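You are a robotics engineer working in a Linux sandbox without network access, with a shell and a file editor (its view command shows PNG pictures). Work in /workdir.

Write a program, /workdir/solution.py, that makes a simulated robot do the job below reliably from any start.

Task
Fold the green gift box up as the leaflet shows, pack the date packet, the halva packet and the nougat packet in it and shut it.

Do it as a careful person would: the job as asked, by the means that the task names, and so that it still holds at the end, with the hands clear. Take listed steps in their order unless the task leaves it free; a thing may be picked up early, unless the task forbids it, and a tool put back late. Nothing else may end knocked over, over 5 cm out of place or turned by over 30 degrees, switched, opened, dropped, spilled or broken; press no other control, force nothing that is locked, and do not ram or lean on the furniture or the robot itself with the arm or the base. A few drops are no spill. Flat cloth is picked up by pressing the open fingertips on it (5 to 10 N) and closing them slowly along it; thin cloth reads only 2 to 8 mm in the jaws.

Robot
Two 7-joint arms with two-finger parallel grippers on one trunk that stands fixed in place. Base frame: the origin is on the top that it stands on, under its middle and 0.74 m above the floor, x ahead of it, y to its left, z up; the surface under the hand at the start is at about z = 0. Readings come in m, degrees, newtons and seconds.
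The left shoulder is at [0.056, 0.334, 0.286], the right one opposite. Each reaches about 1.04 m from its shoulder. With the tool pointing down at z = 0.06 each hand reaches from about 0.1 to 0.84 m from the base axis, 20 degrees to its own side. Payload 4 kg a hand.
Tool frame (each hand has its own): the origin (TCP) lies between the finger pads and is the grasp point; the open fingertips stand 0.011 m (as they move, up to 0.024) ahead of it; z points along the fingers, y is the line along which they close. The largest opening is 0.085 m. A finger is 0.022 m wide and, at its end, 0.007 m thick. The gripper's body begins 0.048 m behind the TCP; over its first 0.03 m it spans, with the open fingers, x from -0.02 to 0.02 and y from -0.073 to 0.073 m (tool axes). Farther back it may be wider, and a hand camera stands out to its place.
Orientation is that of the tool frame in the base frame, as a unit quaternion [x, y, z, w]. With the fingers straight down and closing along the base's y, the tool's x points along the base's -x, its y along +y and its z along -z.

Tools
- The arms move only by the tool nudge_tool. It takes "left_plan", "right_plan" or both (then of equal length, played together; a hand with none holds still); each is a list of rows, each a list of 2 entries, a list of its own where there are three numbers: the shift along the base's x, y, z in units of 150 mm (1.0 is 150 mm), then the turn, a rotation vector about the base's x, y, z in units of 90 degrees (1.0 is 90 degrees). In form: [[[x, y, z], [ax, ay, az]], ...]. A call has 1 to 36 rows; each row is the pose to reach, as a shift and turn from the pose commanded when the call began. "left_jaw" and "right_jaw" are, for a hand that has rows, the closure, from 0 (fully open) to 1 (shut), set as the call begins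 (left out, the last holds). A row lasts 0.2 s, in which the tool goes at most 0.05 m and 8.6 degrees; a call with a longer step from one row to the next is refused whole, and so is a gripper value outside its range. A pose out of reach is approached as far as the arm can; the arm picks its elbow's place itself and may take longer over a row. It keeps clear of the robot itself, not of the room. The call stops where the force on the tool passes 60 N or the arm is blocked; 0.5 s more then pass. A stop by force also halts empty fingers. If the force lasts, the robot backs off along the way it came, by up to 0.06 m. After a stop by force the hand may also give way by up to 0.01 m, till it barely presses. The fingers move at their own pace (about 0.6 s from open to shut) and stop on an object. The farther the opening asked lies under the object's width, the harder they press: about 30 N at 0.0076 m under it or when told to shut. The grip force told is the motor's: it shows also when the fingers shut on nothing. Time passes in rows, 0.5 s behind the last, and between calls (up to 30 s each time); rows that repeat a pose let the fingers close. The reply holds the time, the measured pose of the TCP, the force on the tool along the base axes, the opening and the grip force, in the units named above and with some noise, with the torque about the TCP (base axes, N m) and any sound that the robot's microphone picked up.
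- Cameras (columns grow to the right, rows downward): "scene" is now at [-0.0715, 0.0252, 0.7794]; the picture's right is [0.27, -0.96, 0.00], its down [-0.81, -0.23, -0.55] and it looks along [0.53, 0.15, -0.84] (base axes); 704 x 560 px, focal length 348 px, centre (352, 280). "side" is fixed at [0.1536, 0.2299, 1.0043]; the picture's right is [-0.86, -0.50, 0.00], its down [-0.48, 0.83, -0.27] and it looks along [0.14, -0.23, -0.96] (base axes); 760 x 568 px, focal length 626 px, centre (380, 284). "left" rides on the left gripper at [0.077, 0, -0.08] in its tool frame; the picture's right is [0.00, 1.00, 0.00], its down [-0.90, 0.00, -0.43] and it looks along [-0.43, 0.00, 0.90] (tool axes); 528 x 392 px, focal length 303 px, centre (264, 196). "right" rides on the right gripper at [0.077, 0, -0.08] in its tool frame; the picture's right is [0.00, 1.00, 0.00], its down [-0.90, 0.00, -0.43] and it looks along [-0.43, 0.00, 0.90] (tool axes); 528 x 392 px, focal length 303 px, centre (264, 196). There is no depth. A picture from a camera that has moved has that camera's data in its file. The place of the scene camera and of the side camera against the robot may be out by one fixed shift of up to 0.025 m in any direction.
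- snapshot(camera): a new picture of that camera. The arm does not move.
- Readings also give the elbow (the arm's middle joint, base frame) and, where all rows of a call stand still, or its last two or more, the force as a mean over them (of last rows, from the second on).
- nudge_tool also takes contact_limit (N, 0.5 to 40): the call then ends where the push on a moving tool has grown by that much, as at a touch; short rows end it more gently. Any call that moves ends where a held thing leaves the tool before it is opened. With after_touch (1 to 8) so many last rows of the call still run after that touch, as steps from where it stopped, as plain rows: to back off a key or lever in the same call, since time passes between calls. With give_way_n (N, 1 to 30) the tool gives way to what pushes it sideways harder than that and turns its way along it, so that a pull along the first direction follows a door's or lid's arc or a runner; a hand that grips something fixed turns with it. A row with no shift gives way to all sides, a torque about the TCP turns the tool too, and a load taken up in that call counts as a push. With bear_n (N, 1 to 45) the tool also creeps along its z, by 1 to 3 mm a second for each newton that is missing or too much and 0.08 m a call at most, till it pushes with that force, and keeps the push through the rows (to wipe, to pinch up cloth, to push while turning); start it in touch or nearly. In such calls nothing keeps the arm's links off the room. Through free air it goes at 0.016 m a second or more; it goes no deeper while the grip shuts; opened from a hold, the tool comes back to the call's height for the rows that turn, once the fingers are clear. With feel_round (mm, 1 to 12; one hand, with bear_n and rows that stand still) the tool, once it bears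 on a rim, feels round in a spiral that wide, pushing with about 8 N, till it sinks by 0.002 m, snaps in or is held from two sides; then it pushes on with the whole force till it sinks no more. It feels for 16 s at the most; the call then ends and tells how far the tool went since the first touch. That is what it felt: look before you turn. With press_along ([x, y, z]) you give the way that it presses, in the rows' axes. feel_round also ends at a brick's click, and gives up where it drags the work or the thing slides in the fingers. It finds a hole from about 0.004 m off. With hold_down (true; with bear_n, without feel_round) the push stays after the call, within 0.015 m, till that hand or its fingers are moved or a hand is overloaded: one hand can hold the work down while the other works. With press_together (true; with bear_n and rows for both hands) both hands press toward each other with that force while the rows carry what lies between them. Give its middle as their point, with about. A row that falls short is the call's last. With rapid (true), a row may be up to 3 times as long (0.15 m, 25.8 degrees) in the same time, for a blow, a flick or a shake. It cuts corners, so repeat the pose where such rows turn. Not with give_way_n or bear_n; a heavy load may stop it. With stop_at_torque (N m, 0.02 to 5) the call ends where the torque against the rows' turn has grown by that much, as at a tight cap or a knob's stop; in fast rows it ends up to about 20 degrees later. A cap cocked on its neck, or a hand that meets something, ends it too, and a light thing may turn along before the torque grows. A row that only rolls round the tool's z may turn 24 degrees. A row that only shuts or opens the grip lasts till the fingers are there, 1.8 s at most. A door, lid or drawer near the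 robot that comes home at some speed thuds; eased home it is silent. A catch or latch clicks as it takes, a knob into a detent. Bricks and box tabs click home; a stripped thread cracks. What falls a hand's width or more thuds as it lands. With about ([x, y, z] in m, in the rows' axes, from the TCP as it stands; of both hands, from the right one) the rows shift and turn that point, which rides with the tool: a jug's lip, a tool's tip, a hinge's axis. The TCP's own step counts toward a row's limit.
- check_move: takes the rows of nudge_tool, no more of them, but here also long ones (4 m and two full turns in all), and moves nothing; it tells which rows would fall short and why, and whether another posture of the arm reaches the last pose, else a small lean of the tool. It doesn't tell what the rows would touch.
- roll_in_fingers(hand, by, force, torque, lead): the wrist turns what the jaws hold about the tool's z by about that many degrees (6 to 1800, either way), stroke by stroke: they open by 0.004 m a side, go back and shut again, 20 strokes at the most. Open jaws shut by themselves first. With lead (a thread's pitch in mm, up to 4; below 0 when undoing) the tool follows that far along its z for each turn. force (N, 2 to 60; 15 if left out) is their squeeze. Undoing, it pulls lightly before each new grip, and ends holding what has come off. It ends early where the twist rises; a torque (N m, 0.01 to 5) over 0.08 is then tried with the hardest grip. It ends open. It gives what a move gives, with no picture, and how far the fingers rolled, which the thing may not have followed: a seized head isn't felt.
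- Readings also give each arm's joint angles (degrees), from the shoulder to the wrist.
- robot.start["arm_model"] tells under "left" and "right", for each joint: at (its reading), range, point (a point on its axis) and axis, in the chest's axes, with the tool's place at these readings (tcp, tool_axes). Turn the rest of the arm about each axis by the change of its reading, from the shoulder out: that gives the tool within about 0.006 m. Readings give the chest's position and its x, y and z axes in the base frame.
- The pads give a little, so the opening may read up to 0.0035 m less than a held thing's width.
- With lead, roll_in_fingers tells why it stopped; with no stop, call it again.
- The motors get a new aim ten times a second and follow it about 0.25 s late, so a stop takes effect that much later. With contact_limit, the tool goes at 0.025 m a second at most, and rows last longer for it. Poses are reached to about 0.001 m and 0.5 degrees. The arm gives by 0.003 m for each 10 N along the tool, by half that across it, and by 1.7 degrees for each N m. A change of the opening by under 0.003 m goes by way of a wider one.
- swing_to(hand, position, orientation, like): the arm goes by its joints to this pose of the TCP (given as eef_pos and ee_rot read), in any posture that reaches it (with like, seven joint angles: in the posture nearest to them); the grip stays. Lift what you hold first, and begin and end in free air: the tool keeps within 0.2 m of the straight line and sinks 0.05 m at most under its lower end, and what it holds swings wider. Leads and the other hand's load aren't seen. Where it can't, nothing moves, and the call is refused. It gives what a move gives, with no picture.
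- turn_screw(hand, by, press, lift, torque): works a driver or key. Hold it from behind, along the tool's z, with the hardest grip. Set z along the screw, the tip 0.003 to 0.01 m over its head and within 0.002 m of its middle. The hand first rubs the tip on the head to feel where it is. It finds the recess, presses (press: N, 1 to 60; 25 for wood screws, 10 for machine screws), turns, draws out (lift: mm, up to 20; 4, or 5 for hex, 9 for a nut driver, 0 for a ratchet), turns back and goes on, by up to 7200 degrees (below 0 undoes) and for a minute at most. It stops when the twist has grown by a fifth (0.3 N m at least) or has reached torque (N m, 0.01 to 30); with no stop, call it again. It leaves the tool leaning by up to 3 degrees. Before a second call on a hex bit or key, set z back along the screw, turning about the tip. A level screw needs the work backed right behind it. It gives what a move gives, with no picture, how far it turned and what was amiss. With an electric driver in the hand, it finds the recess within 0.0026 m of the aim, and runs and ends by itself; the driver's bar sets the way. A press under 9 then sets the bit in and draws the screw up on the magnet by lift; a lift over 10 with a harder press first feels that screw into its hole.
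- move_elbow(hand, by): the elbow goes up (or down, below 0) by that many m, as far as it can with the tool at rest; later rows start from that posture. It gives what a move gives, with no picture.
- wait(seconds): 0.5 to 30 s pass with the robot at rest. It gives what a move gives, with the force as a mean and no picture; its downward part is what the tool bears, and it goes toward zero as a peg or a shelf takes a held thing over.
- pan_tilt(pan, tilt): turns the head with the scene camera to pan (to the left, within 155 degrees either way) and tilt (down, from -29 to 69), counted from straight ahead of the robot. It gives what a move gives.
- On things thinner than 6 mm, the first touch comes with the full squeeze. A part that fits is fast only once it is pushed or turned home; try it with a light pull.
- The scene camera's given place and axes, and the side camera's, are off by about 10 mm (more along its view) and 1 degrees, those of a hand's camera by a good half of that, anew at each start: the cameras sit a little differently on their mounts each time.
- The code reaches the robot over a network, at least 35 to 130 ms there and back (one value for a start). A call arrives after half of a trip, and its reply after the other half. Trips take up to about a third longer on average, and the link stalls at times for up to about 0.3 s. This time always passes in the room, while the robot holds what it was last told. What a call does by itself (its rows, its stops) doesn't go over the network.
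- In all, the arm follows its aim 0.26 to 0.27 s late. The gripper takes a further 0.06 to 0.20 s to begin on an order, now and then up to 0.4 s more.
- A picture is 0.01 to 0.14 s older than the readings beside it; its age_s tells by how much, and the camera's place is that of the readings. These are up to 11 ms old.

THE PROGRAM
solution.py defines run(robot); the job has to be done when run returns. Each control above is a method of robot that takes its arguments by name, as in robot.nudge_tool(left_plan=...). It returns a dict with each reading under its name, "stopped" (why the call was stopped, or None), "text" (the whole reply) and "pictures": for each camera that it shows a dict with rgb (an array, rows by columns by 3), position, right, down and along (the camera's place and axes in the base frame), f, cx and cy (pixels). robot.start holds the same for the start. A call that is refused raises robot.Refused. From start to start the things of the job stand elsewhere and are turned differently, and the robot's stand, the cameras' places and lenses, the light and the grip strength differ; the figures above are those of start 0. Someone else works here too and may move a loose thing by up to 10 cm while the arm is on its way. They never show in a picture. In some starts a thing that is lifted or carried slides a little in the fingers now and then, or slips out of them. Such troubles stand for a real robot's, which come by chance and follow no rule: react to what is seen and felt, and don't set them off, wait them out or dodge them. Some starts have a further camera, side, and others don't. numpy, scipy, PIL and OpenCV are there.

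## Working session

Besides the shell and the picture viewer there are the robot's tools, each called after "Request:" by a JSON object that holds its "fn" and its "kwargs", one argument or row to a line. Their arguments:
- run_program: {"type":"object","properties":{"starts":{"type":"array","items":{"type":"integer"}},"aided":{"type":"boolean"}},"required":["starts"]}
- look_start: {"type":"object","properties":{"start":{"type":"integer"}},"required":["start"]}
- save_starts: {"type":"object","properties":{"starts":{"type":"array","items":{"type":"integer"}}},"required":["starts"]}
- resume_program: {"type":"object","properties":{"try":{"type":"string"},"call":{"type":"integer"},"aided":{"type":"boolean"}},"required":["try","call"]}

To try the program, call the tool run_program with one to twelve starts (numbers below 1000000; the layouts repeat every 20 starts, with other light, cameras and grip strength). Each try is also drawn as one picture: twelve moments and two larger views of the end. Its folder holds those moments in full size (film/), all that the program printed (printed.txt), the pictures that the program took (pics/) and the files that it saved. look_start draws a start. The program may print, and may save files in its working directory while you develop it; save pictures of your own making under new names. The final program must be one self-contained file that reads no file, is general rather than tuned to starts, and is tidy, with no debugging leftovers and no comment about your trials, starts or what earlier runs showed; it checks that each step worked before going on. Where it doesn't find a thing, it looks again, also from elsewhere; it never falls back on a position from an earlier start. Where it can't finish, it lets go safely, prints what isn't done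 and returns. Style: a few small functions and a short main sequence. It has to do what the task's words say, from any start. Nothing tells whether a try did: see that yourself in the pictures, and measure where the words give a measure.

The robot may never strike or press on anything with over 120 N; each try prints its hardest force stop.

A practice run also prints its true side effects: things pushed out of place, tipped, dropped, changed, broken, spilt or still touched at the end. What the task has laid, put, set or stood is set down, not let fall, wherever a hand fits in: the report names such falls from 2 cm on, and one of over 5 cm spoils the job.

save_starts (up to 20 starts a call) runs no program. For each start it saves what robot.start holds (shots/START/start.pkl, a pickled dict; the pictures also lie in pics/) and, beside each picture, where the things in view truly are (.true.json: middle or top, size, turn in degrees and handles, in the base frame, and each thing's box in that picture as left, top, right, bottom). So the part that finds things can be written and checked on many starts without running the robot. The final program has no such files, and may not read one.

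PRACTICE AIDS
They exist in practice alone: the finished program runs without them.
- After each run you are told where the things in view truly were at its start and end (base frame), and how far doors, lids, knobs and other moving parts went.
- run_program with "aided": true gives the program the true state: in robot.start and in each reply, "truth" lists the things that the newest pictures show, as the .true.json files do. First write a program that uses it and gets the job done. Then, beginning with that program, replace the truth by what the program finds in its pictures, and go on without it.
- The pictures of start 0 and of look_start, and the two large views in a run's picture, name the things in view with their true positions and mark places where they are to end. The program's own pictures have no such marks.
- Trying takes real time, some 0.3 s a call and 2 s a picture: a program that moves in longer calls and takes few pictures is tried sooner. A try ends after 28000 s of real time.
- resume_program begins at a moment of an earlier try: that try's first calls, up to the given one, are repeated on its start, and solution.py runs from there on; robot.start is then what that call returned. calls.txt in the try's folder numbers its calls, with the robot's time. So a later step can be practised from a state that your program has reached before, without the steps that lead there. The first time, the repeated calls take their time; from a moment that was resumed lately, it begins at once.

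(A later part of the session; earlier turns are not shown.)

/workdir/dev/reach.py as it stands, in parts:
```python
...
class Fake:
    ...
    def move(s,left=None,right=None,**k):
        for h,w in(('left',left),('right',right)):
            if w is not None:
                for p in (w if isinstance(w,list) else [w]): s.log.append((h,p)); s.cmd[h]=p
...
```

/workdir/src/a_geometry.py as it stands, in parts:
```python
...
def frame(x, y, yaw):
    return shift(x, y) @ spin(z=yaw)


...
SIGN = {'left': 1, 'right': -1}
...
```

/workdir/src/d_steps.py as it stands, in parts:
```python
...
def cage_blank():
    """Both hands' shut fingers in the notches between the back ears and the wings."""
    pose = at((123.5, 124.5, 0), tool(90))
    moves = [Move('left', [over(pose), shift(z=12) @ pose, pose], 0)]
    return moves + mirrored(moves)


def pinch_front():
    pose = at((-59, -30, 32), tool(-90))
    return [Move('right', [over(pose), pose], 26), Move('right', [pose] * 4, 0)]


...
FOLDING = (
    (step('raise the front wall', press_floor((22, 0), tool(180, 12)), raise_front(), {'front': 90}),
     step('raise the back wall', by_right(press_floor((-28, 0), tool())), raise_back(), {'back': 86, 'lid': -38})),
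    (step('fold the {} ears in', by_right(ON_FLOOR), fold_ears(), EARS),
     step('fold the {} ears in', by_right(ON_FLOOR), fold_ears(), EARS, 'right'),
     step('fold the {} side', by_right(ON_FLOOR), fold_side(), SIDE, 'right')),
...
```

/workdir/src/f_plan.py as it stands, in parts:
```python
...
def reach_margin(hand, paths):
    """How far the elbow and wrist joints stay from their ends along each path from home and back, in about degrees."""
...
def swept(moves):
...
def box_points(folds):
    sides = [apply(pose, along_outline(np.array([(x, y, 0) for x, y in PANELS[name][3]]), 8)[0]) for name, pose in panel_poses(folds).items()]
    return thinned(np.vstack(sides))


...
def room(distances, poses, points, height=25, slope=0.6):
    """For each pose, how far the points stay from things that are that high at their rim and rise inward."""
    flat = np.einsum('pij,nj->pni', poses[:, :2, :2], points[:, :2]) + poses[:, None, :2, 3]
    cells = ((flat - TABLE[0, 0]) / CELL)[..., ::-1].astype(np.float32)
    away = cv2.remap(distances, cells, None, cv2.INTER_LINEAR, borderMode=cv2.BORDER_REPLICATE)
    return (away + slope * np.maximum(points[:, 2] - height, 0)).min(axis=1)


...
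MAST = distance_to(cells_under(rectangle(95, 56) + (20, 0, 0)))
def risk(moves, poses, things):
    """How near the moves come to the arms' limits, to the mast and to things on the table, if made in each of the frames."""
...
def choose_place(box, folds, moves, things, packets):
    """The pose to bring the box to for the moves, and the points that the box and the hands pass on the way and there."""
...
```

```bash
cd /workdir/src; cat c_packets.py d_steps.py
```

```text
class Packet(NamedTuple):
    """A packet's name, its length, width and height as it lies, and how its shades differ from the table's."""
    name: str
    size: tuple
    contrast: tuple
    pose: np.ndarray = None


PACKETS = (Packet('date', (85, 45, 22), (-0.5, 0.7, 0.55)),
           Packet('halva', (70, 45, 20), (0.18, 0.05, 0.17)),
           Packet('nougat', (80, 34, 20), (-0.05, 0.6, -0.42)))
GLARE = np.array([0.4, -0.1, -0.25])


def shades(rgb):
    """Brightness, redness and yellowness, on a scale at which the light only adds to them."""
    red, green, blue = np.moveaxis(np.log(rgb + 4), -1, 0)
    return np.stack([green, 3 * (red - green), 3 * (green - blue)], -1)


def rectangle(length, width, height=0):
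    return np.array([(x, y, height) for x, y in symmetric([(-length / 2, width / 2), (length / 2, width / 2)])])


def packet_scores(view, packet, centres, yaw, gap):
    """How well the packet's rim shows in the picture if it lies at each of the centres; 1 at best."""
    points, directions = along_outline(apply(spin(z=yaw), rectangle(*packet.size))[:, :2], 3.5 * gap)
    outward, rim = directions @ [[0, 1], [-1, 0]], centres[:, None] + points
    hidden = ((view.pose[:2, 3] - rim) * outward).sum(axis=2) < 0
    inside = view.sample(view.project(np.dstack([rim - gap * outward, np.full(hidden.shape, packet.size[2])])))
    outside = view.sample(view.project(np.dstack([rim + gap * outward, packet.size[2] * hidden])))
    likeness = []
    for wanted in (np.array(packet.contrast), 0.45 * np.array(packet.contrast) + 0.55 * GLARE):
        contrast = (shades(inside) - shades(outside)) / (wanted @ wanted)
        likeness.append(np.tanh(1.5 * contrast @ wanted) / (1 + (np.cross(contrast, wanted) ** 2).sum(axis=2)))
    return np.maximum(likeness[0], 0.8 * likeness[1]).mean(axis=1)


def search_packet(view, packet, centres):
    """The best score for the packet near any of the centres, and the packet with that pose."""
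    yaws, best = np.arange(0, 180, 12), 0
    for gap, spread in ((4, 1.5), (2.5, 0.5), (1.5, 0)):
        scores = np.array([packet_scores(view, packet, centres, yaw, gap) for yaw in yaws])
        turn, index = np.unravel_index(scores.argmax(), scores.shape)
        best, pose = max(best, scores.max()), frame(*centres[index], yaws[turn])
        centres = centres[index] + spread * np.array(list(itertools.product(range(-5, 6), repeat=2)))
        yaws = yaws[turn] + 2 * spread * np.arange(-4, 5)
    return best, packet._replace(pose=pose)


def bare_table(view, box):
    """The cells of TABLE that are under the flat blank, or around it and not cut off by an edge in the picture."""
    fine, coarse = (np.linalg.norm(np.gradient(cv2.GaussianBlur(shades(view.rgb), (0, 0), blur) * (1, 0.6, 0.6), axis=(0, 1)),
                                   axis=(0, 3)) for blur in (1, 4))
    pixels = view.project(np.dstack([TABLE, np.zeros(TABLE.shape[:2])])).astype(np.float32)
    smooth, blank = (cv2.remap(mask.astype(np.uint8), pixels, None, cv2.INTER_NEAREST) > 0
                     for mask in (fine < 0.013 + 0.7 * coarse, silhouette(view, box, {})))
    blank = ndimage.binary_dilation(blank, iterations=3)
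    regions = ndimage.label(ndimage.binary_opening(smooth & ~blank, np.ones((4, 4))))[0]
    labels, contact = np.unique(regions[ndimage.binary_dilation(blank)], return_counts=True)
    things = ~blank & ~np.isin(regions, labels[(labels > 0) & (contact > 20)])
    return ~ndimage.binary_opening(things, np.ones((4, 4)))


# ---------------------------------------------------------------- the hand's ways, in the box frame

SHUT = 4
HIGH = 245


class Move(NamedTuple):
    """One hand's way: its poses, its opening, the longest step of a row, and a wait or a lasting push at the end."""
    hand: str
    path: list
    opening: float = None
    step: float = 45
    wait: float = 0
    push: float = 0


def mirrored(moves):
    return [move._replace(hand=OTHER[move.hand], path=[MIRROR @ pose @ MIRROR for pose in move.path]) for move in moves]


def tool(yaw=0, lean_x=0, lean_y=0):
    """The hand pointing down, turned by yaw, with its body leaning toward x and y."""
    return spin(-lean_y, lean_x) @ spin(z=yaw) @ spin(y=180)


def finger_length(opening):
    """How far the fingertips stand ahead of the TCP."""
    return np.sqrt(57.5 ** 2 - (opening / 2 - 5.5) ** 2) - 33.1


def at(point, attitude, opening=0, x=0, y=0):
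    """The pose that has the spot (x, y) at the level of the fingertips on the point."""
    return shift(*point) @ attitude @ shift(-x, -y, -finger_length(opening))


def over(pose):
    return shift(z=max(0, HIGH - pose[2, 3])) @ pose


def press_floor(point, attitude):
    pose = at((*point, 5), attitude)
    return [Move('left', [over(pose), shift(z=25) @ pose], SHUT), Move('left', [pose], push=30)], [Move('left', [over(pose)])]


def pinch_wall(x):
    pose = at((x, 94.5, 25), tool())
    grip = [Move('left', [over(pose), pose], 30), Move('left', [pose] * 4, 2), Move('left', [shift(z=-1) @ pose])]
    return grip, [Move('left', [pose] * 2, 26), Move('left', [over(pose)])]


class Crease:
    """Poses for two fingertips side by side at a flat panel's crease. Here x points from the panel across the crease."""

    def __init__(self, origin, length, opening, yaw):
        self.origin, self.length, self.opening, self.yaw = origin, length, opening, yaw

    def tips(self, first, second=None, lean=0):
        """The fingertips' leading edges at these (x, z)."""
        first, second = np.array(first), np.array(first if second is None else second)
        twist, tilt = np.degrees(np.arcsin((first - second) / (self.opening + 7)))
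        x, z = (first + second) / 2
        attitude = spin(z=-twist) @ spin(x=tilt) @ tool(self.yaw, -lean)
        return self.origin @ at((x, 0, z), attitude, self.opening, x=-11 * cos(self.yaw))

    @staticmethod
    def face(angle, radius, gap=1.5):
        """A point on the underside of the panel when it is raised by that angle."""
        return -radius * cos(angle) - gap * sin(angle), 1.5 + radius * sin(angle) - gap * cos(angle)

    def get_under(self, hand, press, rise):
        """One fingertip rubs the edge upward, the other slips under it, then the first follows."""
        near, far, inside = -self.length - 5, -self.length - 14, press - self.length
        start = self.tips((near, 8), (far, 8))
        yield Move(hand, [over(start), start], self.opening)
        low = -0.5
        yield Move(hand, [self.tips(*pair) for pair in (
            ((near, low), (far, low)), ((inside, low), (near, low)), ((inside, rise), (near, low)),
            ((inside, rise), (inside, low)), ((near + 2, rise), (inside + 1, low)),
            ((near + 2, low), (inside + 1, low)), ((inside, low), (inside, low)))], step=8)

    def carry(self, angle, up, press, lean):
        """The panel's edge rests on the fingers' flanks, that far up from their tips."""
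        x = -self.length * cos(angle) + up * sin(lean) + press * cos(lean)
        return self.tips((x, self.length * sin(angle) - up * cos(lean) + press * sin(lean) / 2), lean=lean)

    def overfold(self, hand, angle, lean):
        """Holds the wall far over, so that it springs back to upright."""
        yield Move(hand, [self.tips(self.face(a, 45), lean=lean) for a in (110, 130, 150, angle)], step=15, wait=10)
        back = ((150, 0), (130, 0), (110, 5), (90, 10), (70, 20))
        yield Move(hand, [self.tips(self.face(a, 45), lean=lean + more) for a, more in back], step=30)

    def stride(self, angle, start, end, lean):
        """The fingertips step down the panel one after the other."""
        old, new = ([self.face(angle, radius, gap) for gap in (1.5, 11.5)] for radius in (start, end))
        pairs = (old[0], old[1]), (old[0], new[1]), (old[0], new[0]), (old[1], new[0]), (new[1], new[0]), (new[0], new[0])
        return [self.tips(*pair, lean) for pair in pairs]


def raise_front():
    crease = Crease(frame(-59, 0, 0), 57.5, 85, 0)
    yield from crease.get_under('right', 6, 7)
    rising = ((12, 6, 7, 4), (18, 6, 7, 8), (25, 6, 6, 12), (35, 6, 5, 15), (45, 10, 4, 15), (55, 14, 3, 15))
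    upright = [crease.tips(crease.face(angle, 45), lean=20) for angle in (75, 92)]
    yield Move('right', [crease.carry(*stage) for stage in rising] + upright, step=8)
    yield from crease.overfold('right', 161, 20)
    yield Move('right', [crease.tips((-35, 90)), over(crease.tips((-35, 90)))])


def raise_back():
    """Lifts wall and lid by the far edge. The hand then turns its camera away from the lid and goes down to the wall."""
    origin = frame(59, 0, 180)
    crease = Crease(origin, 223.5, 85, 180)
    yield from crease.get_under('left', 4, 14)
    rising = ((7, 3, 4), (12, 3, 8), (18, 3, 12), (25, 3, 15), (35, 2, 15), (45, 2, 15), (55, 1, 15), (68, 1, 18))
    yield Move('left', [crease.carry(angle, 14, press, lean) for angle, press, lean in rising], step=25)
    x, z = crease.face(75, 198.5)
    yield Move('left', [Crease(origin, 0, 0, 180).tips((x, z), lean=20)], SHUT)
    turning = [origin @ at((x - 10, 0, z + 3), tool(yaw, -20)) for yaw in (240, 300, 360)]
    crease, upright = Crease(origin, 0, 85, 0), crease.face(88, 187.5)
    yield Move('left', turning + [Crease(origin, 0, 0, 0).tips(upright, lean=25)])
    yield Move('left', [crease.tips(upright, lean=25)] * 3, 85)
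    down = crease.stride(88, 187.5, 155, 25) + [crease.tips(crease.face(90, 76), lean=25)] + crease.stride(90, 76, 45, 25)
    yield Move('left', down, step=25)
    yield from crease.overfold('left', 183, 25)
    away = at((240, 0, 130), tool(180, 20))
    yield Move('left', [at((139, 0, 40), tool(180, 45)), away, over(away)])


def fold_ears():
    """The shut fingers sweep each ear far into the box and let it spring back to square."""
    def behind(end, angle, z, lean_x=0, lean_y=0, radius=40):
        yaw = 0.9 * lean_y
        gap = 1.5 + 11 * abs(cos(angle - end * yaw)) + 7 * abs(sin(angle - end * yaw))
        point = end * (59 - radius * sin(angle) + gap * cos(angle)), 95 + radius * cos(angle) + gap * sin(angle), z
        return at(point, tool(yaw, lean_x, lean_y))

    start = shift(-14) @ behind(-1, -15, 25, 22)
    yield Move('left', [over(start), start], SHUT)
    sweep = ((0, 25, 22), (25, 25, 22), (50, 27, 20), (75, 31, 16), (95, 35, 12), (115, 30, 10), (135, 24, 8), (156, 18, 8))
    yield Move('left', [shift(-8 * (angle < 60)) @ behind(-1, angle, z, lean) for angle, z, lean in sweep], step=20, wait=3)
    back = ((135, 16, 8, 3), (115, 14, 8, 10), (95, 13, 8, 15), (65, 13, 8, 15), (55, 90, 8, 15))
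    yield Move('left', [behind(-1, *stage) for stage in back], step=30)
    yield Move('left', [at(point, tool(38, 5, 42)) for point in ((20, 185, 80), (112, 175, 50), (112, 132, 24))])
    sweep = ((-25, 22, 5, 42, 47), (0, 20, 5, 42, 46), (25, 20, 4, 38, 44), (50, 23, 0, 30, 42), (75, 30, -3, 18),
             (95, 35, -5, 8), (115, 30, -8, 3), (135, 24, -8), (160, 18, -8))
    yield Move('left', [behind(1, *stage) for stage in sweep], step=20, wait=3)
    back = ((135, 16, -6), (115, 14, -6, 6), (95, 13, -6, 15), (70, 13, -6, 22))
    away = at((20, 140, 90), tool(20, -10, 20))
    yield Move('left', [behind(1, *stage) for stage in back] + [away, over(at((10, 150, 90), tool(30, 0, 10)))], step=30)


def fold_side():
    """Raises the outer wall, rolls the inner wall over the ears with one finger and squeezes it home."""
    crease = Crease(frame(0, 98, -90), 123, 56, 180)

    def finger(point, lean, opening=56, edge=1, turn=90):
        x = point[0] - edge * (11 * cos(turn) + 3.5 * sin(turn))
        return crease.origin @ at((x, 31.5 * cos(turn), point[1]), tool(180 - turn, -lean), opening, y=-opening / 2 - 3.5)

    def rolled(angle, radius):
        return (1 + 7 * sin(angle / 2) + radius * sin(angle) - 1.5 * cos(angle),
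                59.5 + 7 * cos(angle / 2) + radius * cos(angle) + 1.5 * sin(angle))

    yield from crease.get_under('left', 5, 10)
    rising = ((8, 5, 4), (14, 5, 8), (22, 5, 12), (35, 4, 15), (50, 3, 15), (65, 2, 15))
    upright = crease.face(80, 106)
    yield Move('left', [crease.carry(angle, 10, press, lean) for angle, press, lean in rising] + [crease.tips(upright, lean=15)], step=20)
    yield Move('left', [finger(upright, 15, turn=turn) for turn in (30, 60, 90)])
    yield Move('left', [finger(rolled(angle, 42), 15) for angle in (0, 25, 50, 75, 90, 105)], step=15)
    for angle, radius, lean in ((125, 44, 10), (145, 46, 6), (160, 49, 2)):
        opening = (rolled(angle, radius)[0] + 1.5) / cos(lean)
        yield Move('left', [finger(rolled(angle, radius), lean, opening, -1)] * 2, opening, step=10)
    for x, z, opening in ((15, 12, 19), (10, 10, 15), (6, 7, 12), (5, 4, 11)):
        yield Move('left', [finger((x, z), -6, opening, -1)] * 3, opening, step=10)
    yield Move('left', [at((0, 93, 12), tool())] * 3 + [at((0, 93, 90), tool())], 25)
    yield Move('left', [at((0, 87, 90), tool()), at((0, 87, 66), tool())], SHUT)
    yield Move('left', [at((0, 87, z), tool()) for z in (59, 59, 59, 50, 50, 50)], step=5)
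    yield Move('left', [over(at((0, 87, 100), tool()))])


LEFT = np.array([0, 1.0, 0])
HINGE = np.array([64, 0, 59.3])


def lid_axes(elevation):
    """The way from the lid's hinge to its flap, and the way its inner face looks."""
    return np.array([cos(elevation), 0, sin(elevation)]), np.array([-sin(elevation), 0, cos(elevation)])


def jaws(point, body, closing, camera, opening=0, side=0):
    """The hand with its body, its line of closing and its camera in these directions from the point.

    With side 1 or -1, the point is the tip of that finger instead of the middle between the two.
    """
    x = np.cross(closing, body)
    x *= np.sign(x @ camera) / np.linalg.norm(x)
    attitude = np.eye(4)
    attitude[:3, :3] = np.c_[x, np.cross(x, body), -body]
    return at(point, attitude, opening, y=side * np.sign(attitude[:3, 1] @ closing) * opening / 2)


def fold_wing():
    """Rolls the wing over in the jaws, then squeezes it against the lid."""
    def pinched(elevation, angle, opening=0, out=0):
        along, inward = lid_axes(elevation)
        wing = cos(angle) * LEFT + sin(angle) * inward
        body = cos(40) * wing + sin(40) * along
        point = HINGE + 66 * along + 87 * LEFT + 24 * wing + out * body
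        return jaws(point, body, cos(angle) * inward - sin(angle) * LEFT, along, opening)

    def astride(elevation, angle, radius, opening, out=0, side=1):
        along, inward = lid_axes(elevation)
        body = cos(40) * LEFT + sin(40) * along
        point = HINGE + 68 * along + (87 + radius * cos(angle) + 1.5 * sin(angle)) * LEFT + out * body
        point += (radius * sin(angle) - 1.5 * cos(angle) - 7 * (angle < 85)) * inward
        return jaws(point, body, inward, along, opening, side)

    yield Move('left', [at((80, 180, 230), tool(90)), pinched(48, 0, 60, 70), pinched(48, 0, 60)], 60)
    yield Move('left', [pinched(48, 0)] * 4, 0)
    yield Move('left', [pinched(48 - 10 * k, 128 * k) for k in np.linspace(0, 1, 10)] +
               [pinched(38 + 8 * k, 128 - 62 * k) for k in np.linspace(0, 1, 5)])
    yield Move('left', [pinched(46, 66)] * 3 + [pinched(46, 66, 0, 55), pinched(42, 30, 0, 80)], 30)
    yield Move('left', [astride(34, 66, 34, 42, 50), astride(34, 66, 34, 42)], 42)
    sweep = ((46, 66, 34), (54, 70, 35), (60, 78, 38), (60, 90, 38), (60, 105, 38))
    yield Move('left', [astride(*stage, 42) for stage in sweep], step=20)
    for angle in (120, 135, 150, 160):
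        opening = 38 * sin(angle) - 1.5 * cos(angle) - 0.5
        yield Move('left', [astride(60, angle, 38, opening)] * 2, opening, step=10, wait=8 * (angle == 160))
    for opening in (30, 62):
        yield Move('left', [astride(60, 180, 38, opening, 0, -1)] * 2, opening, step=8)
    away = [astride(elevation, 180, 20, 62, out, -1) for elevation, out in ((60, 0), (48, 0), (48, 90))]
    yield Move('left', away + [at((80, 200, 230), tool(90))], step=20)


def fold_flap():
    """Rolls the flap over in the jaws."""
    body, closing = lid_axes(78)

    def pinched(elevation, angle, radius=26):
        flap, inward = lid_axes(elevation + angle)
        return jaws(HINGE + 114.5 * lid_axes(elevation)[0] + radius * flap - 35 * LEFT, flap, inward, LEFT)

    def around(elevation, gap=0, out=0):
        return jaws(HINGE + 165 * lid_axes(elevation)[0] + (out - 24) * body - gap * closing - 35 * LEFT, body, closing, LEFT, 60, -1)

    yield Move('right', [around(48, 12, 70), around(48, 12), around(55), around(65), around(74)], 60)
    for opening, gap in ((40, 1.5), (20, 1.5), (0, 0)):
        point = HINGE + 114.5 * lid_axes(74)[0] + 26 * body - gap * closing - 35 * LEFT
        yield Move('right', [jaws(point, body, closing, LEFT, opening, -1)] * 2, opening, step=5)
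    yield Move('right', [pinched(74, 4)] + [pinched(74 - 52 * k, 4 + 111 * k) for k in np.linspace(0, 1, 9)] +
               [pinched(22 + 26 * k, 115 - 63 * k) for k in np.linspace(0, 1, 5)])
    yield Move('right', [pinched(48, 52)] * 3 + [pinched(48, 52, 80)], 40)


def astride_flap(elevation, tilt, opening=37, inset=None):
    """One finger on the lid and one on the flap, which it keeps bent inward."""
    along, inward = lid_axes(elevation)
    inset = inset or opening * sin(tilt) - (opening * cos(tilt) - 2) * cos(117) / sin(117) - 1.5
    return jaws(HINGE + (114.5 - inset) * along - 1.5 * inward - 35 * LEFT, *lid_axes(elevation - tilt), LEFT, opening, -1)


def swing_lid():
    """Catches the flap from above and brings the lid over the box."""
    body, closing = lid_axes(78)

    def on_flap(elevation, angle, radius, out=0):
        flap, inward = lid_axes(elevation + angle)
        point = HINGE + 114.5 * lid_axes(elevation)[0] + radius * flap - 1.5 * inward - 35 * LEFT
        return jaws(point - 7 * (angle < 85) * closing + out * body, body, closing, LEFT, 37, 1)

    yield Move('right', [on_flap(36, 52, 35, 75), on_flap(36, 52, 35)], 37)
    sweep = ((48, 52, 35), (60, 57, 35), (72, 64, 35), (78, 75, 35), (78, 90, 35))
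    yield Move('right', [on_flap(*stage) for stage in sweep] + [astride_flap(78 + 2 * tilt, tilt) for tilt in (0, 6, 12)], step=20)


def tuck_lid():
    """Steers the flap in behind the front wall, lets go of it and presses the lid down."""
    sweep = ((112, 17), (120, 21), (128, 25), (140, 31), (152, 36), (158, 38), (162, 38))
    yield Move('right', [astride_flap(*stage) for stage in sweep], step=10)
    for opening in (55, 70):
        yield Move('right', [astride_flap(162, 38, opening, 34)] * 2, opening, step=5)
    yield Move('right', [astride_flap(elevation, elevation - 120, 70, 34) for elevation in (170, 176, 181)], step=10, wait=3)
    away = [astride_flap(elevation, elevation - 120, 70, 34) for elevation in (170, 150, 125)]
    yield Move('right', away + [over(away[-1])], step=20)


def cage_blank():
    """Both hands' shut fingers in the notches between the back ears and the wings."""
    pose = at((123.5, 124.5, 0), tool(90))
    moves = [Move('left', [over(pose), shift(z=12) @ pose, pose], 0)]
    return moves + mirrored(moves)


def pinch_front():
    pose = at((-59, -30, 32), tool(-90))
    return [Move('right', [over(pose), pose], 26), Move('right', [pose] * 4, 0)]


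class Step(NamedTuple):
    """A step of the leaflet: how one hand holds the box, what follows, and the creases' angles that it leaves."""
    name: str
    hold: list
    work: list
    folds: dict


def step(name, holding, work, folds, side='left'):
    """Steps are written for the left of the box; those on the right are their mirror images."""
    hold, work = holding[0], [*work, *holding[1]]
    if side == 'right':
        hold, work = mirrored(hold), mirrored(work)
    return Step(name.format(side), hold, work, {crease.format(side): angle for crease, angle in folds.items()})


def by_right(holding):
    return [mirrored(moves) for moves in holding]


ON_FLOOR = press_floor((0, 55), tool(265, 5, 12))
EARS = {'{} front ear': 90, '{} back ear': 90}
SIDE = {'{} outer': 90, '{} top': 90, '{} inner': 90}
FOLDING = (
    (step('raise the front wall', press_floor((22, 0), tool(180, 12)), raise_front(), {'front': 90}),
     step('raise the back wall', by_right(press_floor((-28, 0), tool())), raise_back(), {'back': 86, 'lid': -38})),
    (step('fold the {} ears in', by_right(ON_FLOOR), fold_ears(), EARS),
     step('fold the {} ears in', by_right(ON_FLOOR), fold_ears(), EARS, 'right'),
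     step('fold the {} side', by_right(ON_FLOOR), fold_side(), SIDE, 'right')),
    (step('fold the {} side', by_right(pinch_wall(0)), fold_side(), SIDE),),
    (step('fold the {} wing', by_right(pinch_wall(0)), fold_wing(), {'{} wing': 97}),),
    (step('fold the {} wing', by_right(pinch_wall(0)), fold_wing(), {'{} wing': 97}, 'right'),
     step('fold the flap', pinch_wall(-35), fold_flap(), {'flap': 53})))
SHUTTING = (Step('shut the lid', pinch_wall(-35)[0], [*swing_lid(), *pinch_wall(-35)[1], *tuck_lid()], {'lid': 92, 'flap': 90}),)
```

```bash
cd /workdir/src; cat e_arms.py f_plan.py; cat z_dev.py; cat t_plan.py t_prep.py
```

```text
# ---------------------------------------------------------------- moving

HOME = {'left': at((350, 520, 226), tool(135)), 'right': at((330, -250, 226), tool(-135))}


def in_rows(start, goals, step):
    """Divides the hands' ways into rows that are short enough."""
    rows = []
    for goal in goals:
        lengths = np.linalg.norm([difference(a, b) for a, b in zip(start, goal)], axis=2)
        count = max(1, int(np.ceil(np.max(lengths / (step, min(8, step / 2))))))
        rows += [[between(a, b, k / count) for a, b in zip(start, goal)] for k in range(1, count + 1)]
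        start = goal
    return rows


class Arms:
    """Moves the hands through poses in the base frame and keeps the last readings."""

    def __init__(self, robot):
        self.robot, self.reply, self.clicks = robot, robot.start, 0
        self.aims = {hand: self.pose(hand) for hand in SIGN}

    def pose(self, hand):
        pose = shift(*np.multiply(self.reply[f'{hand}_eef_pos'], 1000))
        pose[:3, :3] = Rotation.from_quat(self.reply[f'{hand}_ee_rot']).as_matrix()
        return pose

    def opening(self, hand):
        return 1000 * self.reply[f'{hand}_opening']

    def plan(self, hand, poses):
        return [np.divide(difference(self.aims[hand], pose), [[150], [90]]).tolist() for pose in poses]

    def go(self, paths, step=45, opening=None, **options):
        """Returns True if the way ended early at the touch that contact_limit asks for."""
        if opening is not None:
            options.update({f'{hand}_jaw': float(np.clip(1 - opening / 85, 0, 1)) for hand in paths})
        rows = list(zip(*paths.values()))
        while rows:
            rows = in_rows([self.aims[hand] for hand in paths], rows, step)
            done = min(len(rows), 22)
            plans = {f'{hand}_plan': self.plan(hand, poses) for hand, poses in zip(paths, zip(*rows[:done]))}
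            self.reply = self.robot.nudge_tool(**plans, **options)
            self.clicks += ' '.join(re.findall('heard:.*', self.reply['text'])).count('click')
            stop = self.reply['stopped']
            self.aims.update({hand: self.pose(hand) if stop or 'bear_n' in options else pose for hand, pose in zip(paths, rows[done - 1])})
            if stop and 'held thing left' in stop:
                done = int(re.search(r'row (\d+)', stop).group(1)) - 1
            elif stop and 'contact_limit' in options:
                return True
            elif stop or re.search('out of reach|would meet', self.reply['text']):
                self.aims.update({hand: self.pose(hand) for hand in paths})
                raise Trouble(stop or 'a hand cannot get where it should')
            rows = rows[done:]
        return False

    def perform(self, moves, box=np.eye(4)):
        for move in moves:
            path = [box @ pose for pose in move.path]
            self.go({move.hand: path}, move.step, move.opening)
            if move.push:
                self.go({move.hand: path[-1:] * 6}, bear_n=move.push, hold_down=True, press_along=[0, 0, -1])
            if move.wait:
                self.reply = self.robot.wait(seconds=move.wait)

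    def go_home(self):
        self.go({hand: [over(self.aims[hand]), HOME[hand]] for hand in SIGN})
        self.aims = {hand: self.pose(hand) for hand in SIGN}


class Eyes:
    """Takes pictures, with each camera's mount corrected as far as it is known."""

    def __init__(self, robot):
        self.robot = robot
        self.mounts = {camera: np.zeros(6) for camera in ('scene', 'left', 'right')}

    def view(self, camera='scene'):
        return View(self.robot.snapshot(camera=camera)['pictures'][camera], camera, self.mounts[camera])


def calibrate(arms, eyes):
    """Finds the flat blank, and corrects all cameras by looking at it from several sides."""
    views = [eyes.view()]
    guesses = [search_box(views[0], np.eye(4), {}, range(-180, 180, 3))]
    for hand, sign in SIGN.items():
        for yaw in (225, 135, 45):
            arms.go({hand: [shift(*apply(guesses[0], (90, sign * 70, 235))) @ tool(sign * yaw)]}, opening=85)
            views.append(eyes.view(hand))
            guesses.append(search_box(views[-1], guesses[0], {}, range(-6, 7, 2)))
        arms.go_home()
    return fit_box(views, guesses, {}, eyes.mounts)


def locate(eyes, box, folds):
    view = eyes.view()
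    return fit_box([view], [search_box(view, box, folds, range(-30, 31, 2))], folds)


# ---------------------------------------------------------------- choosing places

SHOULDER = np.array([58, 334, 286])
UPPER_ARM, FOREARM, WRIST = 420.8, 314.3, 309


def unit(vectors):
    return vectors / np.linalg.norm(vectors, axis=-1, keepdims=True)


def reach_margin(hand, paths):
    """How far the elbow and wrist joints stay from their ends along each path from home and back, in about degrees."""
    home = np.broadcast_to(HOME[hand], (len(paths), 1, 4, 4))
    paths = np.concatenate([home, paths, home], axis=1)
    x, y, z, tcp = np.moveaxis((paths if hand == 'left' else MIRROR @ paths @ MIRROR)[..., :3, :].astype(np.float32), -1, 0)
    wrist = tcp - WRIST * z - SHOULDER
    stretch, ahead = np.linalg.norm(wrist, axis=-1), unit(wrist)
    outward = unit(np.cross([0, 0, 1], ahead))
    upward = np.cross(ahead, outward)
    bend = np.clip((stretch ** 2 + FOREARM ** 2 - UPPER_ARM ** 2) / (2 * stretch * FOREARM), -1, 1)[..., None]
    margins = []
    for swivel in (-25, 10, 50):
        forearm = bend * ahead - np.sqrt(1 - bend ** 2) * (cos(swivel) * upward + sin(swivel) * outward)
        along_x, along_y, along_z = ((forearm * axis).sum(axis=-1) for axis in (x, y, z))
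        pitch, roll = np.degrees([np.arccos(np.clip(along_z, -1, 1)), np.unwrap(np.arctan2(along_y, along_x))])
        margins.append(np.minimum(117 - pitch, 175 - abs(roll)))
    return np.min([np.max(margins, axis=0), (stretch - 245) / 5, (715 - stretch) / 5], axis=(0, 2))


def hand_points(opening):
    """Points on the fingertips, the knuckles, the body and the camera, in the tool frame."""
    parts = (rectangle(22, opening + 14, finger_length(opening)), rectangle(40, 122 + opening / 3.5, -63),
             rectangle(76, 76, -70), rectangle(30, 40, -50) + (80, 0, 0))
    return np.vstack([np.vstack([corners, along_outline(corners, 30)[0]]) for corners in parts])


def thinned(points):
    """The lowest of the points in each square centimetre."""
    points = points[np.argsort(points[:, 2])]
    return points[np.unique(points[:, :2] // 10, axis=0, return_index=True)[1]]


def swept(moves):
    points, opening = [], 0
    for move in moves:
        opening = opening if move.opening is None else move.opening
        points += [apply(pose, hand_points(opening)) for pose in move.path]
    points = np.vstack(points)
    return thinned(points[points[:, 2] < 200])


def box_points(folds):
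    sides = [apply(pose, along_outline(np.array([(x, y, 0) for x, y in PANELS[name][3]]), 8)[0]) for name, pose in panel_poses(folds).items()]
    return thinned(np.vstack(sides))


def cells_under(points):
    """The cells of TABLE inside the points' convex outline."""
    mask = np.zeros(TABLE.shape[:2], np.uint8)
    corners = np.round((points[:, 1::-1] - TABLE[0, 0, ::-1]) / CELL).astype(np.int32)
    return cv2.fillConvexPoly(mask, cv2.convexHull(corners), 1) > 0


def distance_to(cells):
    """Each cell's distance from the marked ones; below zero inside them."""
    return CELL * (ndimage.distance_transform_edt(~cells) - ndimage.distance_transform_edt(cells)).astype(np.float32)


def room(distances, poses, points, height=25, slope=0.6):
    """For each pose, how far the points stay from things that are that high at their rim and rise inward."""
    flat = np.einsum('pij,nj->pni', poses[:, :2, :2], points[:, :2]) + poses[:, None, :2, 3]
    cells = ((flat - TABLE[0, 0]) / CELL)[..., ::-1].astype(np.float32)
    away = cv2.remap(distances, cells, None, cv2.INTER_LINEAR, borderMode=cv2.BORDER_REPLICATE)
    return (away + slope * np.maximum(points[:, 2] - height, 0)).min(axis=1)


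def shortfall(margin, wanted):
    return 4 * np.maximum(0, 1 - margin / wanted) ** 2


MAST = distance_to(cells_under(rectangle(95, 56) + (20, 0, 0)))


def risk(moves, poses, things):
    """How near the moves come to the arms' limits, to the mast and to things on the table, if made in each of the frames."""
    points = swept(moves)
    total = shortfall(room(things, poses, points), 10) + shortfall(room(MAST, poses, points, height=np.inf), 15)
    for hand in {move.hand for move in moves}:
        path = np.array([pose for move in moves if move.hand == hand for pose in move.path[::-2][::-1]])
        total += shortfall(reach_margin(hand, poses[:, None] @ path), 8)
    return total


def footprint(packet):
    return cells_under(apply(packet.pose, rectangle(*packet.size)))


def choose_place(box, folds, moves, things, packets):
    """The pose to bring the box to for the moves, and the points that the box and the hands pass on the way and there."""
    places = np.array([place_of(box), *itertools.product(range(240, 441, 15), range(-40, 401, 20), range(-36, 37, 9))])
    poses = np.array([frame(*place) for place in places])
    halfway = np.array([frame(*place) for place in (places + places[0]) / 2])
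    outline, hands = box_points(folds), swept(moves)
    travel = np.linalg.norm((places - places[0]) * (1, 1, 3), axis=1)
    cost = risk(moves, poses, things) + (travel > 0) * (0.6 + travel / 250 + risk(pinch_front() if folds else cage_blank(), poses, things))
    for way in (halfway, poses):
        cost += (travel > 0) * shortfall(room(things, way, outline), 8)
    for packet in packets:
        distances = distance_to(footprint(packet))
        nearest = np.min([room(distances, halfway, outline), room(distances, poses, outline), room(distances, poses, hands)], axis=0)
        cost += np.minimum(shortfall(nearest, 12), 1.5)
    best = cost.argmin()
    choose_place.cost = cost[best]
    return poses[best], np.vstack([apply(halfway[best], outline), apply(poses[best], outline), apply(poses[best], hands)])


import pickle
np.set_printoptions(precision=1, suppress=True, linewidth=170)
TRUTH = {}
PREV = {}
class Spy:
    def __init__(s, robot):
        s._r = robot; s.start = robot.start; s.Refused = robot.Refused; s.n = 0; s.t = 0; s.note(robot.start)
    def note(s, r):
        for t in r.get('truth') or []: TRUTH[t['name']] = t
        s.t = r.get('time', s.t); s.last = r
    def __getattr__(s, k):
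        f = getattr(s._r, k)
        def g(**a):
            r = f(**a); s.n += 1
            if isinstance(r, dict): s.note(r)
            return r
        return g
def truebox():
    t = TRUTH['green gift box']; return frame(t['centre'][0]*1000, t['centre'][1]*1000, t['yaw']+90)
def angles():
    A = {''.join(w[0] for w in k[15:].split()): t['now'] for k, t in TRUTH.items() if 'now' in t and k.startswith('green')}
    d = {k: v for k, v in A.items() if abs(v-PREV.get(k, 0)) > 1.5}; PREV.update(d)
    return ' '.join('%s=%.0f' % kv for kv in sorted(d.items()))
def err(box): return place_of(np.linalg.inv(box) @ truebox()) if 'green gift box' in TRUTH else ''
def keep(name, thing): pickle.dump(thing, open(name+'.pkl', 'wb'))
import sys,pickle,time
exec(''.join(open(f).read() for f in('a_geometry.py','b_vision.py','c_packets.py','d_steps.py','e_arms.py','f_plan.py')))
np.set_printoptions(precision=0,suppress=True,linewidth=200)
D=pickle.load(open('/tmp/D.pkl','rb')); ims=[]
for n in map(int,sys.argv[1:]):
    d=D[n]; v=View(d['pic'],'scene',d['mount']); bare=bare_table(v,d['box']); P=[p._replace(pose=d['packets'][p.name]) for p in PACKETS]
    for p in P:
        top=apply(p.pose,rectangle(*p.size)); e=v.pose[:3,3]; bare|=ndimage.binary_dilation(cells_under(np.vstack([top,e+(top-e)*e[2]/(e[2]-p.size[2])])),iterations=5)
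    things=distance_to(ndimage.binary_opening(~bare,np.ones((4,4)))); box=d['box']; folds={}; out='%2d %s'%(n,place_of(box)); t=time.time()
    for stage in FOLDING+(SHUTTING,):
        new,pts=choose_place(box,folds,[m for s in stage for m in s.hold+s.work],things,P)
        blk=[p for p in P if room(distance_to(footprint(p)),np.eye(4)[None],pts)[0]<6]; P=[p for p in P if all(p is not b for b in blk)]
        out+=' | %s %.1f%s'%(place_of(new).astype(int) if not np.allclose(new,box) else '=',choose_place.cost,''.join(p.name[0].upper() for p in blk)); box=new
        for s in stage: folds.update(s.folds)
    print(out,'%.0fs'%(time.time()-t),flush=True)
import sys,pickle; sys.path.insert(0,'../dev')
exec(open('a_geometry.py').read()+open('b_vision.py').read())
from lay import layouts
np.set_printoptions(precision=2,suppress=True,linewidth=170)
D=[]; rows=[]
for n,T in enumerate(layouts()):
    s=pickle.load(open(f'../shots/{n}/start.pkl','rb')); b=T['green gift box']; true=frame(b['centre'][0]*1000,b['centre'][1]*1000,b['yaw']+90)
    v=View(s['pictures']['scene'],'scene',np.zeros(6)); g=search_box(v,true,{},range(-8,9,2)); m={'scene':np.zeros(6)}; B=fit_box([v],[g],{},m)
    P=np.linalg.inv(v.nominal)@true@np.linalg.inv(B)@v.pose; mount=np.r_[P[:3,3],np.degrees(Rotation.from_matrix(P[:3,:3]).as_rotvec())]; v.remount(mount)
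    pk={k:frame(T[k+' packet']['centre'][0]*1000,T[k+' packet']['centre'][1]*1000,T[k+' packet']['yaw']) for k in('date','halva','nougat')}
    D.append(dict(pic=s['pictures']['scene'],mount=mount,box=true,packets=pk))
    out='%2d'%n; ims=[]
    for k,(L,W) in dict(date=(85,45),halva=(70,45),nougat=(80,34)).items():
        G=np.stack(np.meshgrid(np.arange(-70,70),np.arange(-50,50),indexing='ij'),-1); w=apply(pk[k],np.dstack([G,np.zeros(G.shape[:2])]))[...,:2]
        im=v.from_above(w,21); ins=(abs(G[...,0])<L/2-3)&(abs(G[...,1])<W/2-3); ring=(abs(G[...,0])>L/2+14)|(abs(G[...,1])>W/2+14)
        a=np.median(im[ins],0); t=np.median(im[ring],0); r=np.log(a/t); out+=' %s t%s l%.2f rg%.2f gb%.2f'%(k[0],t.astype(int),r[1],r[0]-r[1],r[1]-r[2]); ims.append(im)
    print(out); rows.append(np.hstack(ims))
pickle.dump(D,open('/tmp/D.pkl','wb'))
cv2.imwrite('../v/pk.png',np.vstack([np.hstack(rows[i:i+5]) for i in range(0,20,5)])[...,::-1])
```

```bash
cd /workdir/src; cat t_reach.py; cat > t_dbg.py <<'EOF'
import sys,pickle,time
exec(''.join(open(f).read() for f in('a_geometry.py','b_vision.py','c_packets.py','d_steps.py','e_arms.py','f_plan.py')))
np.set_printoptions(precision=0,suppress=True,linewidth=200)
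for si,place in((0,(296,107,0)),(0,(300,160,15)),(1,(390,160,-9)),(1,(296,107,0))):
    pose=frame(*place)[None]
    for s in FOLDING[si]:
        moves=s.hold+s.work
        for hand in SIGN:
            path=np.array([p for m in moves if m.hand==hand for p in m.path])
            print(place,s.name,hand,len(path),reach_margin(hand,pose[:,None]@path),'mast',room(MAST,pose,swept([m for m in moves if m.hand==hand]),height=np.inf))
    moves=[m for s in FOLDING[si] for m in s.hold+s.work]
    for hand in SIGN:
        path=np.array([pose_ for move in moves if move.hand == hand for pose_ in move.path[::-2][::-1]])
        print('   all',hand,reach_margin(hand,pose[:,None]@path))
EOF
python3 t_dbg.py
```

```text
exec(open('a_geometry.py').read()+open('d_steps.py').read())
SHOULDER=np.array([58,334,286.])
def unit(v): return v/np.linalg.norm(v,axis=-1,keepdims=True)
def margins(hand,poses):
    if hand=='right': poses=MIRROR@poses@MIRROR
    x,y,z,tcp=np.moveaxis(poses[...,:3,:],-1,0)
    w=tcp-309*z-SHOULDER; d=np.linalg.norm(w,axis=-1,keepdims=True); a=w/d
    out=unit(np.cross([0,0,1],a)); up=np.cross(a,out)
    c=np.clip((d*d+314.3**2-420.8**2)/(2*d*314.3),-1,1); s=np.sqrt(1-c*c)
    M=[]
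    for p in (-25,0,25,50):
        f=c*a-s*(cos(p)*up+sin(p)*out)
        j6=np.degrees(np.arccos((f*z).sum(-1))); j7=np.degrees(np.unwrap(np.arctan2((f*y).sum(-1),(f*x).sum(-1))))
        M.append((117-j6,175-abs(j7)))
    M=np.array(M); k=M.min(1).argmax(0)
    m6=np.take_along_axis(M[:,0],k[None],0)[0]; m7=np.take_along_axis(M[:,1],k[None],0)[0]
    return np.stack([(d[...,0]-245)/5,(715-d[...,0])/5,m6,m7]).min(-1)
HOME={'left':at((350,520,226),tool(135)),'right':at((330,-250,226),tool(-135))}
def ev(moves,boxes):
    R=[]
    for h in SIGN:
        P=[p for m in moves if m.hand==h for p in m.path]
        if P:
            W=boxes[:,None]@np.array(P); W=np.concatenate([np.broadcast_to(HOME[h],(len(boxes),1,4,4)),W],1); R.append(margins(h,W))
    return np.concatenate(R)
fl=press_floor((0,55),tool(265,8,12))[0]
S={'front':press_floor((22,0),tool(180,12))[0]+list(raise_front()),'back':mirrored(press_floor((-28,0),tool())[0])+list(raise_back()),
 'earsL':mirrored(fl)+list(fold_ears()),'earsR':fl+mirrored(fold_ears()),'sideR':fl+mirrored(fold_side()),'sideL':mirrored(pinch_wall(0)[0])+list(fold_side()),
 'wingL':mirrored(pinch_wall(0)[0])+list(fold_wing()),'wingR':pinch_wall(0)[0]+mirrored(fold_wing()),'flap':pinch_wall(-35)[0]+list(fold_flap()),'shut':pinch_wall(-35)[0]+list(swing_lid())+list(tuck_lid())}
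xs=np.arange(220,481,20); ys=np.arange(360,-21,-40)
def show(names,yaws=(-30,-15,0,15,30)):
    print(names,'  '.join('yaw %d'%y for y in yaws))
    T=[]
    for yaw in yaws:
        B=np.array([frame(x,y,yaw) for x in xs for y in ys]); m=np.concatenate([ev(S[n],B) for n in names]); T.append((m.min(0).reshape(len(xs),-1),(m.argmin(0)%4).reshape(len(xs),-1)))
    for i in range(len(xs))[::-1]:
        print(xs[i],' | '.join(''.join(('%d'%min(9,v//2) if v>=0 else 'nf67'[k].replace('6','w').replace('7','r')) for v,k in zip(t[i],kk[i])) for t,kk in T))
if __name__=='__main__':
    print('cols y=',ys)
    for n in (['earsL','earsR','sideR'],): show(n)
(296, 107, 0) raise the front wall left 4 [31.] mast [236.]
(296, 107, 0) raise the front wall right 28 [30.] mast [49.]
(296, 107, 0) raise the back wall left 50 [7.] mast [244.]
(296, 107, 0) raise the back wall right 4 [30.] mast [120.]
   all left [-196.]
   all right [30.]
(300, 160, 15) raise the front wall left 4 [24.] mast [264.]
(300, 160, 15) raise the front wall right 28 [30.] mast [54.]
(300, 160, 15) raise the back wall left 50 [15.] mast [273.]
(300, 160, 15) raise the back wall right 4 [24.] mast [143.]
   all left [-194.]
   all right [24.]
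(390, 160, -9) fold the left ears in left 33 [18.] mast [291.]
(390, 160, -9) fold the left ears in right 4 [30.] mast [259.]
(390, 160, -9) fold the right ears in left 4 [28.] mast [341.]
(390, 160, -9) fold the right ears in right 33 [17.] mast [144.]
(390, 160, -9) fold the right side left 4 [28.] mast [341.]
(390, 160, -9) fold the right side right 56 [23.] mast [199.]
   all left [-217.]
   all right [-131.]
(296, 107, 0) fold the left ears in left 33 [-3.] mast [168.]
(296, 107, 0) fold the left ears in right 4 [30.] mast [174.]
(296, 107, 0) fold the right ears in left 4 [9.] mast [221.]
(296, 107, 0) fold the right ears in right 33 [9.] mast [71.]
(296, 107, 0) fold the right side left 4 [9.] mast [221.]
(296, 107, 0) fold the right side right 56 [6.] mast [133.]
   all left [-2.]
   all right [-131.]
```

```bash
cd /workdir/src; python3 - <<'EOF'
s=open('f_plan.py').read()
s=s.replace('''def choose_place(box, folds, moves, things, packets):
    """The pose to bring the box to for the moves, and the points that the box and the hands pass on the way and there."""''','''def choose_place(box, folds, routines, things, packets):
    """The pose to bring the box to for these lists of moves, and the points that box and hands pass on the way and there."""''')
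s=s.replace("outline, hands = box_points(folds), swept(moves)","outline, hands = box_points(folds), swept(sum(routines, []))")
s=s.replace("cost = risk(moves, poses, things) + (travel > 0) * (0.6 + travel / 250 + risk(pinch_front() if folds else cage_blank(), poses, things))",
"cost = sum(risk(moves, poses, things) for moves in routines)\n    cost += (travel > 0) * (0.6 + travel / 250 + risk(pinch_front() if folds else cage_blank(), poses, things))")
open('f_plan.py','w').write(s)
s=open('t_plan.py').read()
s=s.replace("[m for s in stage for m in s.hold+s.work]","[s.hold+s.work for s in stage]")
open('t_plan.py','w').write(s)
EOF
(python3 t_plan.py 0 1 2 3 4 5 6 7 8 9 > /tmp/p1.txt &  python3 t_plan.py 10 11 12 13 14 15 16 17 18 19 > /tmp/p2.txt; wait); cat /tmp/p1.txt /tmp/p2.txt
```

```text
 0 [296. 107.  -3.] | [270 120   0] 0.7 | [345 100   0] 1.7 | [390  60   0] 0.9 | = 0.0 | [375  40  -9] 0.8 | = 0.0 17s
 1 [323.  88. -15.] | [270 120  -9] 0.9 | [360  80  -9] 1.6 | = 0.0 | = 0.0 | = 0.2 | = 0.0 23s
 2 [288.  86.  -1.] | [270 100   0] 0.7 | [330 120  -9] 2.4 | [330 100 -18] 0.7 | = 0.0 | = 0.0 | = 0.0 19s
 3 [285. 133.   8.] | [270 120   9] 0.7 | [345 120   0] 2.8H | [360 100  -9] 0.7 | = 0.0 | [345  80  -9] 0.7 | = 0.0 15s
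 4 [302.  65.  26.] | [285 120   0] 1.0 | [345 120  -9] 1.1 | [360 100  -9] 0.7 | = 0.4 | [345  80  -9] 0.7 | = 0.0 16s
 5 [334.  67.   9.] | [300 120   9] 0.9 | [345 100   0] 0.9 | [360 100  -9] 0.7 | = 0.0 | [345  80  -9] 0.7 | = 0.0 16s
 6 [326. 113.   2.] | [285 120   0] 0.8 | [345 120   0] 2.3D | [360 100  -9] 0.7 | = 0.0 | [345  80  -9] 0.7 | = 0.0 17s
 7 [347. 102.  32.] | [315 100  27] 0.8 | [330 140  18] 31.7 | [360  80  -9] 1.0 | = 0.0 | [315 140 -27] 1.0 | = 0.0 15s
 8 [302. 120. -17.] | [285 140  -9] 0.7 | [360 120  -9] 2.4N | [360 100  -9] 0.7 | = 0.0 | [330 100  -9] 0.7 | = 0.0 19s
 9 [291. 194.  18.] | [270 160   0] 2.4N | [360 200   9] 1.6 | [390 180   0] 0.8 | = 0.0 | [345 120 -18] 1.0 | = 0.0 17s
10 [250. 214. -20.] | [240 160 -18] 3.8HN | [345 160  -9] 1.0 | [360 140  -9] 0.7 | [360 140   0] 0.7 | [330 100  -9] 0.8 | = 0.0 12s
11 [312.  48.   3.] | [270  80   0] 0.8 | [345 100   0] 3.9DH | [360 100  -9] 0.7 | = 0.0 | [345  80  -9] 0.7 | = 0.0 17s
12 [315. 125.   1.] | [285 120   0] 0.7 | [345 100   0] 0.9 | [360 100  -9] 0.7 | = 0.0 | [360 100 -18] 0.7 | = 0.0 21s
13 [352. 124.  33.] | [330 140  36] 0.9 | [345 200   0] 1.7 | [345 200  -9] 0.7 | = 0.0 | [345 140 -27] 0.9 | = 0.0 16s
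14 [325. 358. -26.] | [300 260   0] 19.1 | [330 320  -9] 1.1 | [345 300   0] 0.7 | [330 280   0] 0.7 | [315 160 -27] 1.3 | = 0.0 16s
15 [278. 127.  27.] | [285 120   9] 0.8 | [345 100  -9] 1.6 | = 0.5 | = 0.0 | = 0.1 | = 0.0 18s
16 [297. 141.  -9.] | [285 140  -9] 0.7 | [345 120  -9] 2.6D | [345 100 -18] 0.7 | = 0.1 | [360 100 -18] 0.7 | = 0.0 16s
17 [266. 274. -24.] | [240 180 -18] 4.0HN | [345 180  -9] 2.5D | = 0.1 | [330 180  -9] 0.7 | [315 160 -27] 0.8 | = 0.0 9s
18 [262. 147.  28.] | [270 140  18] 0.7 | [330 140  -9] 2.7 | [330 140 -18] 0.7 | = 0.0 | = 0.3 | = 0.0 16s
19 [325.  76. -11.] | [285 100   0] 0.8 | [345 100   0] 0.9 | [360 100  -9] 0.7 | = 0.0 | [345  80  -9] 0.7 | = 0.0 18s
```

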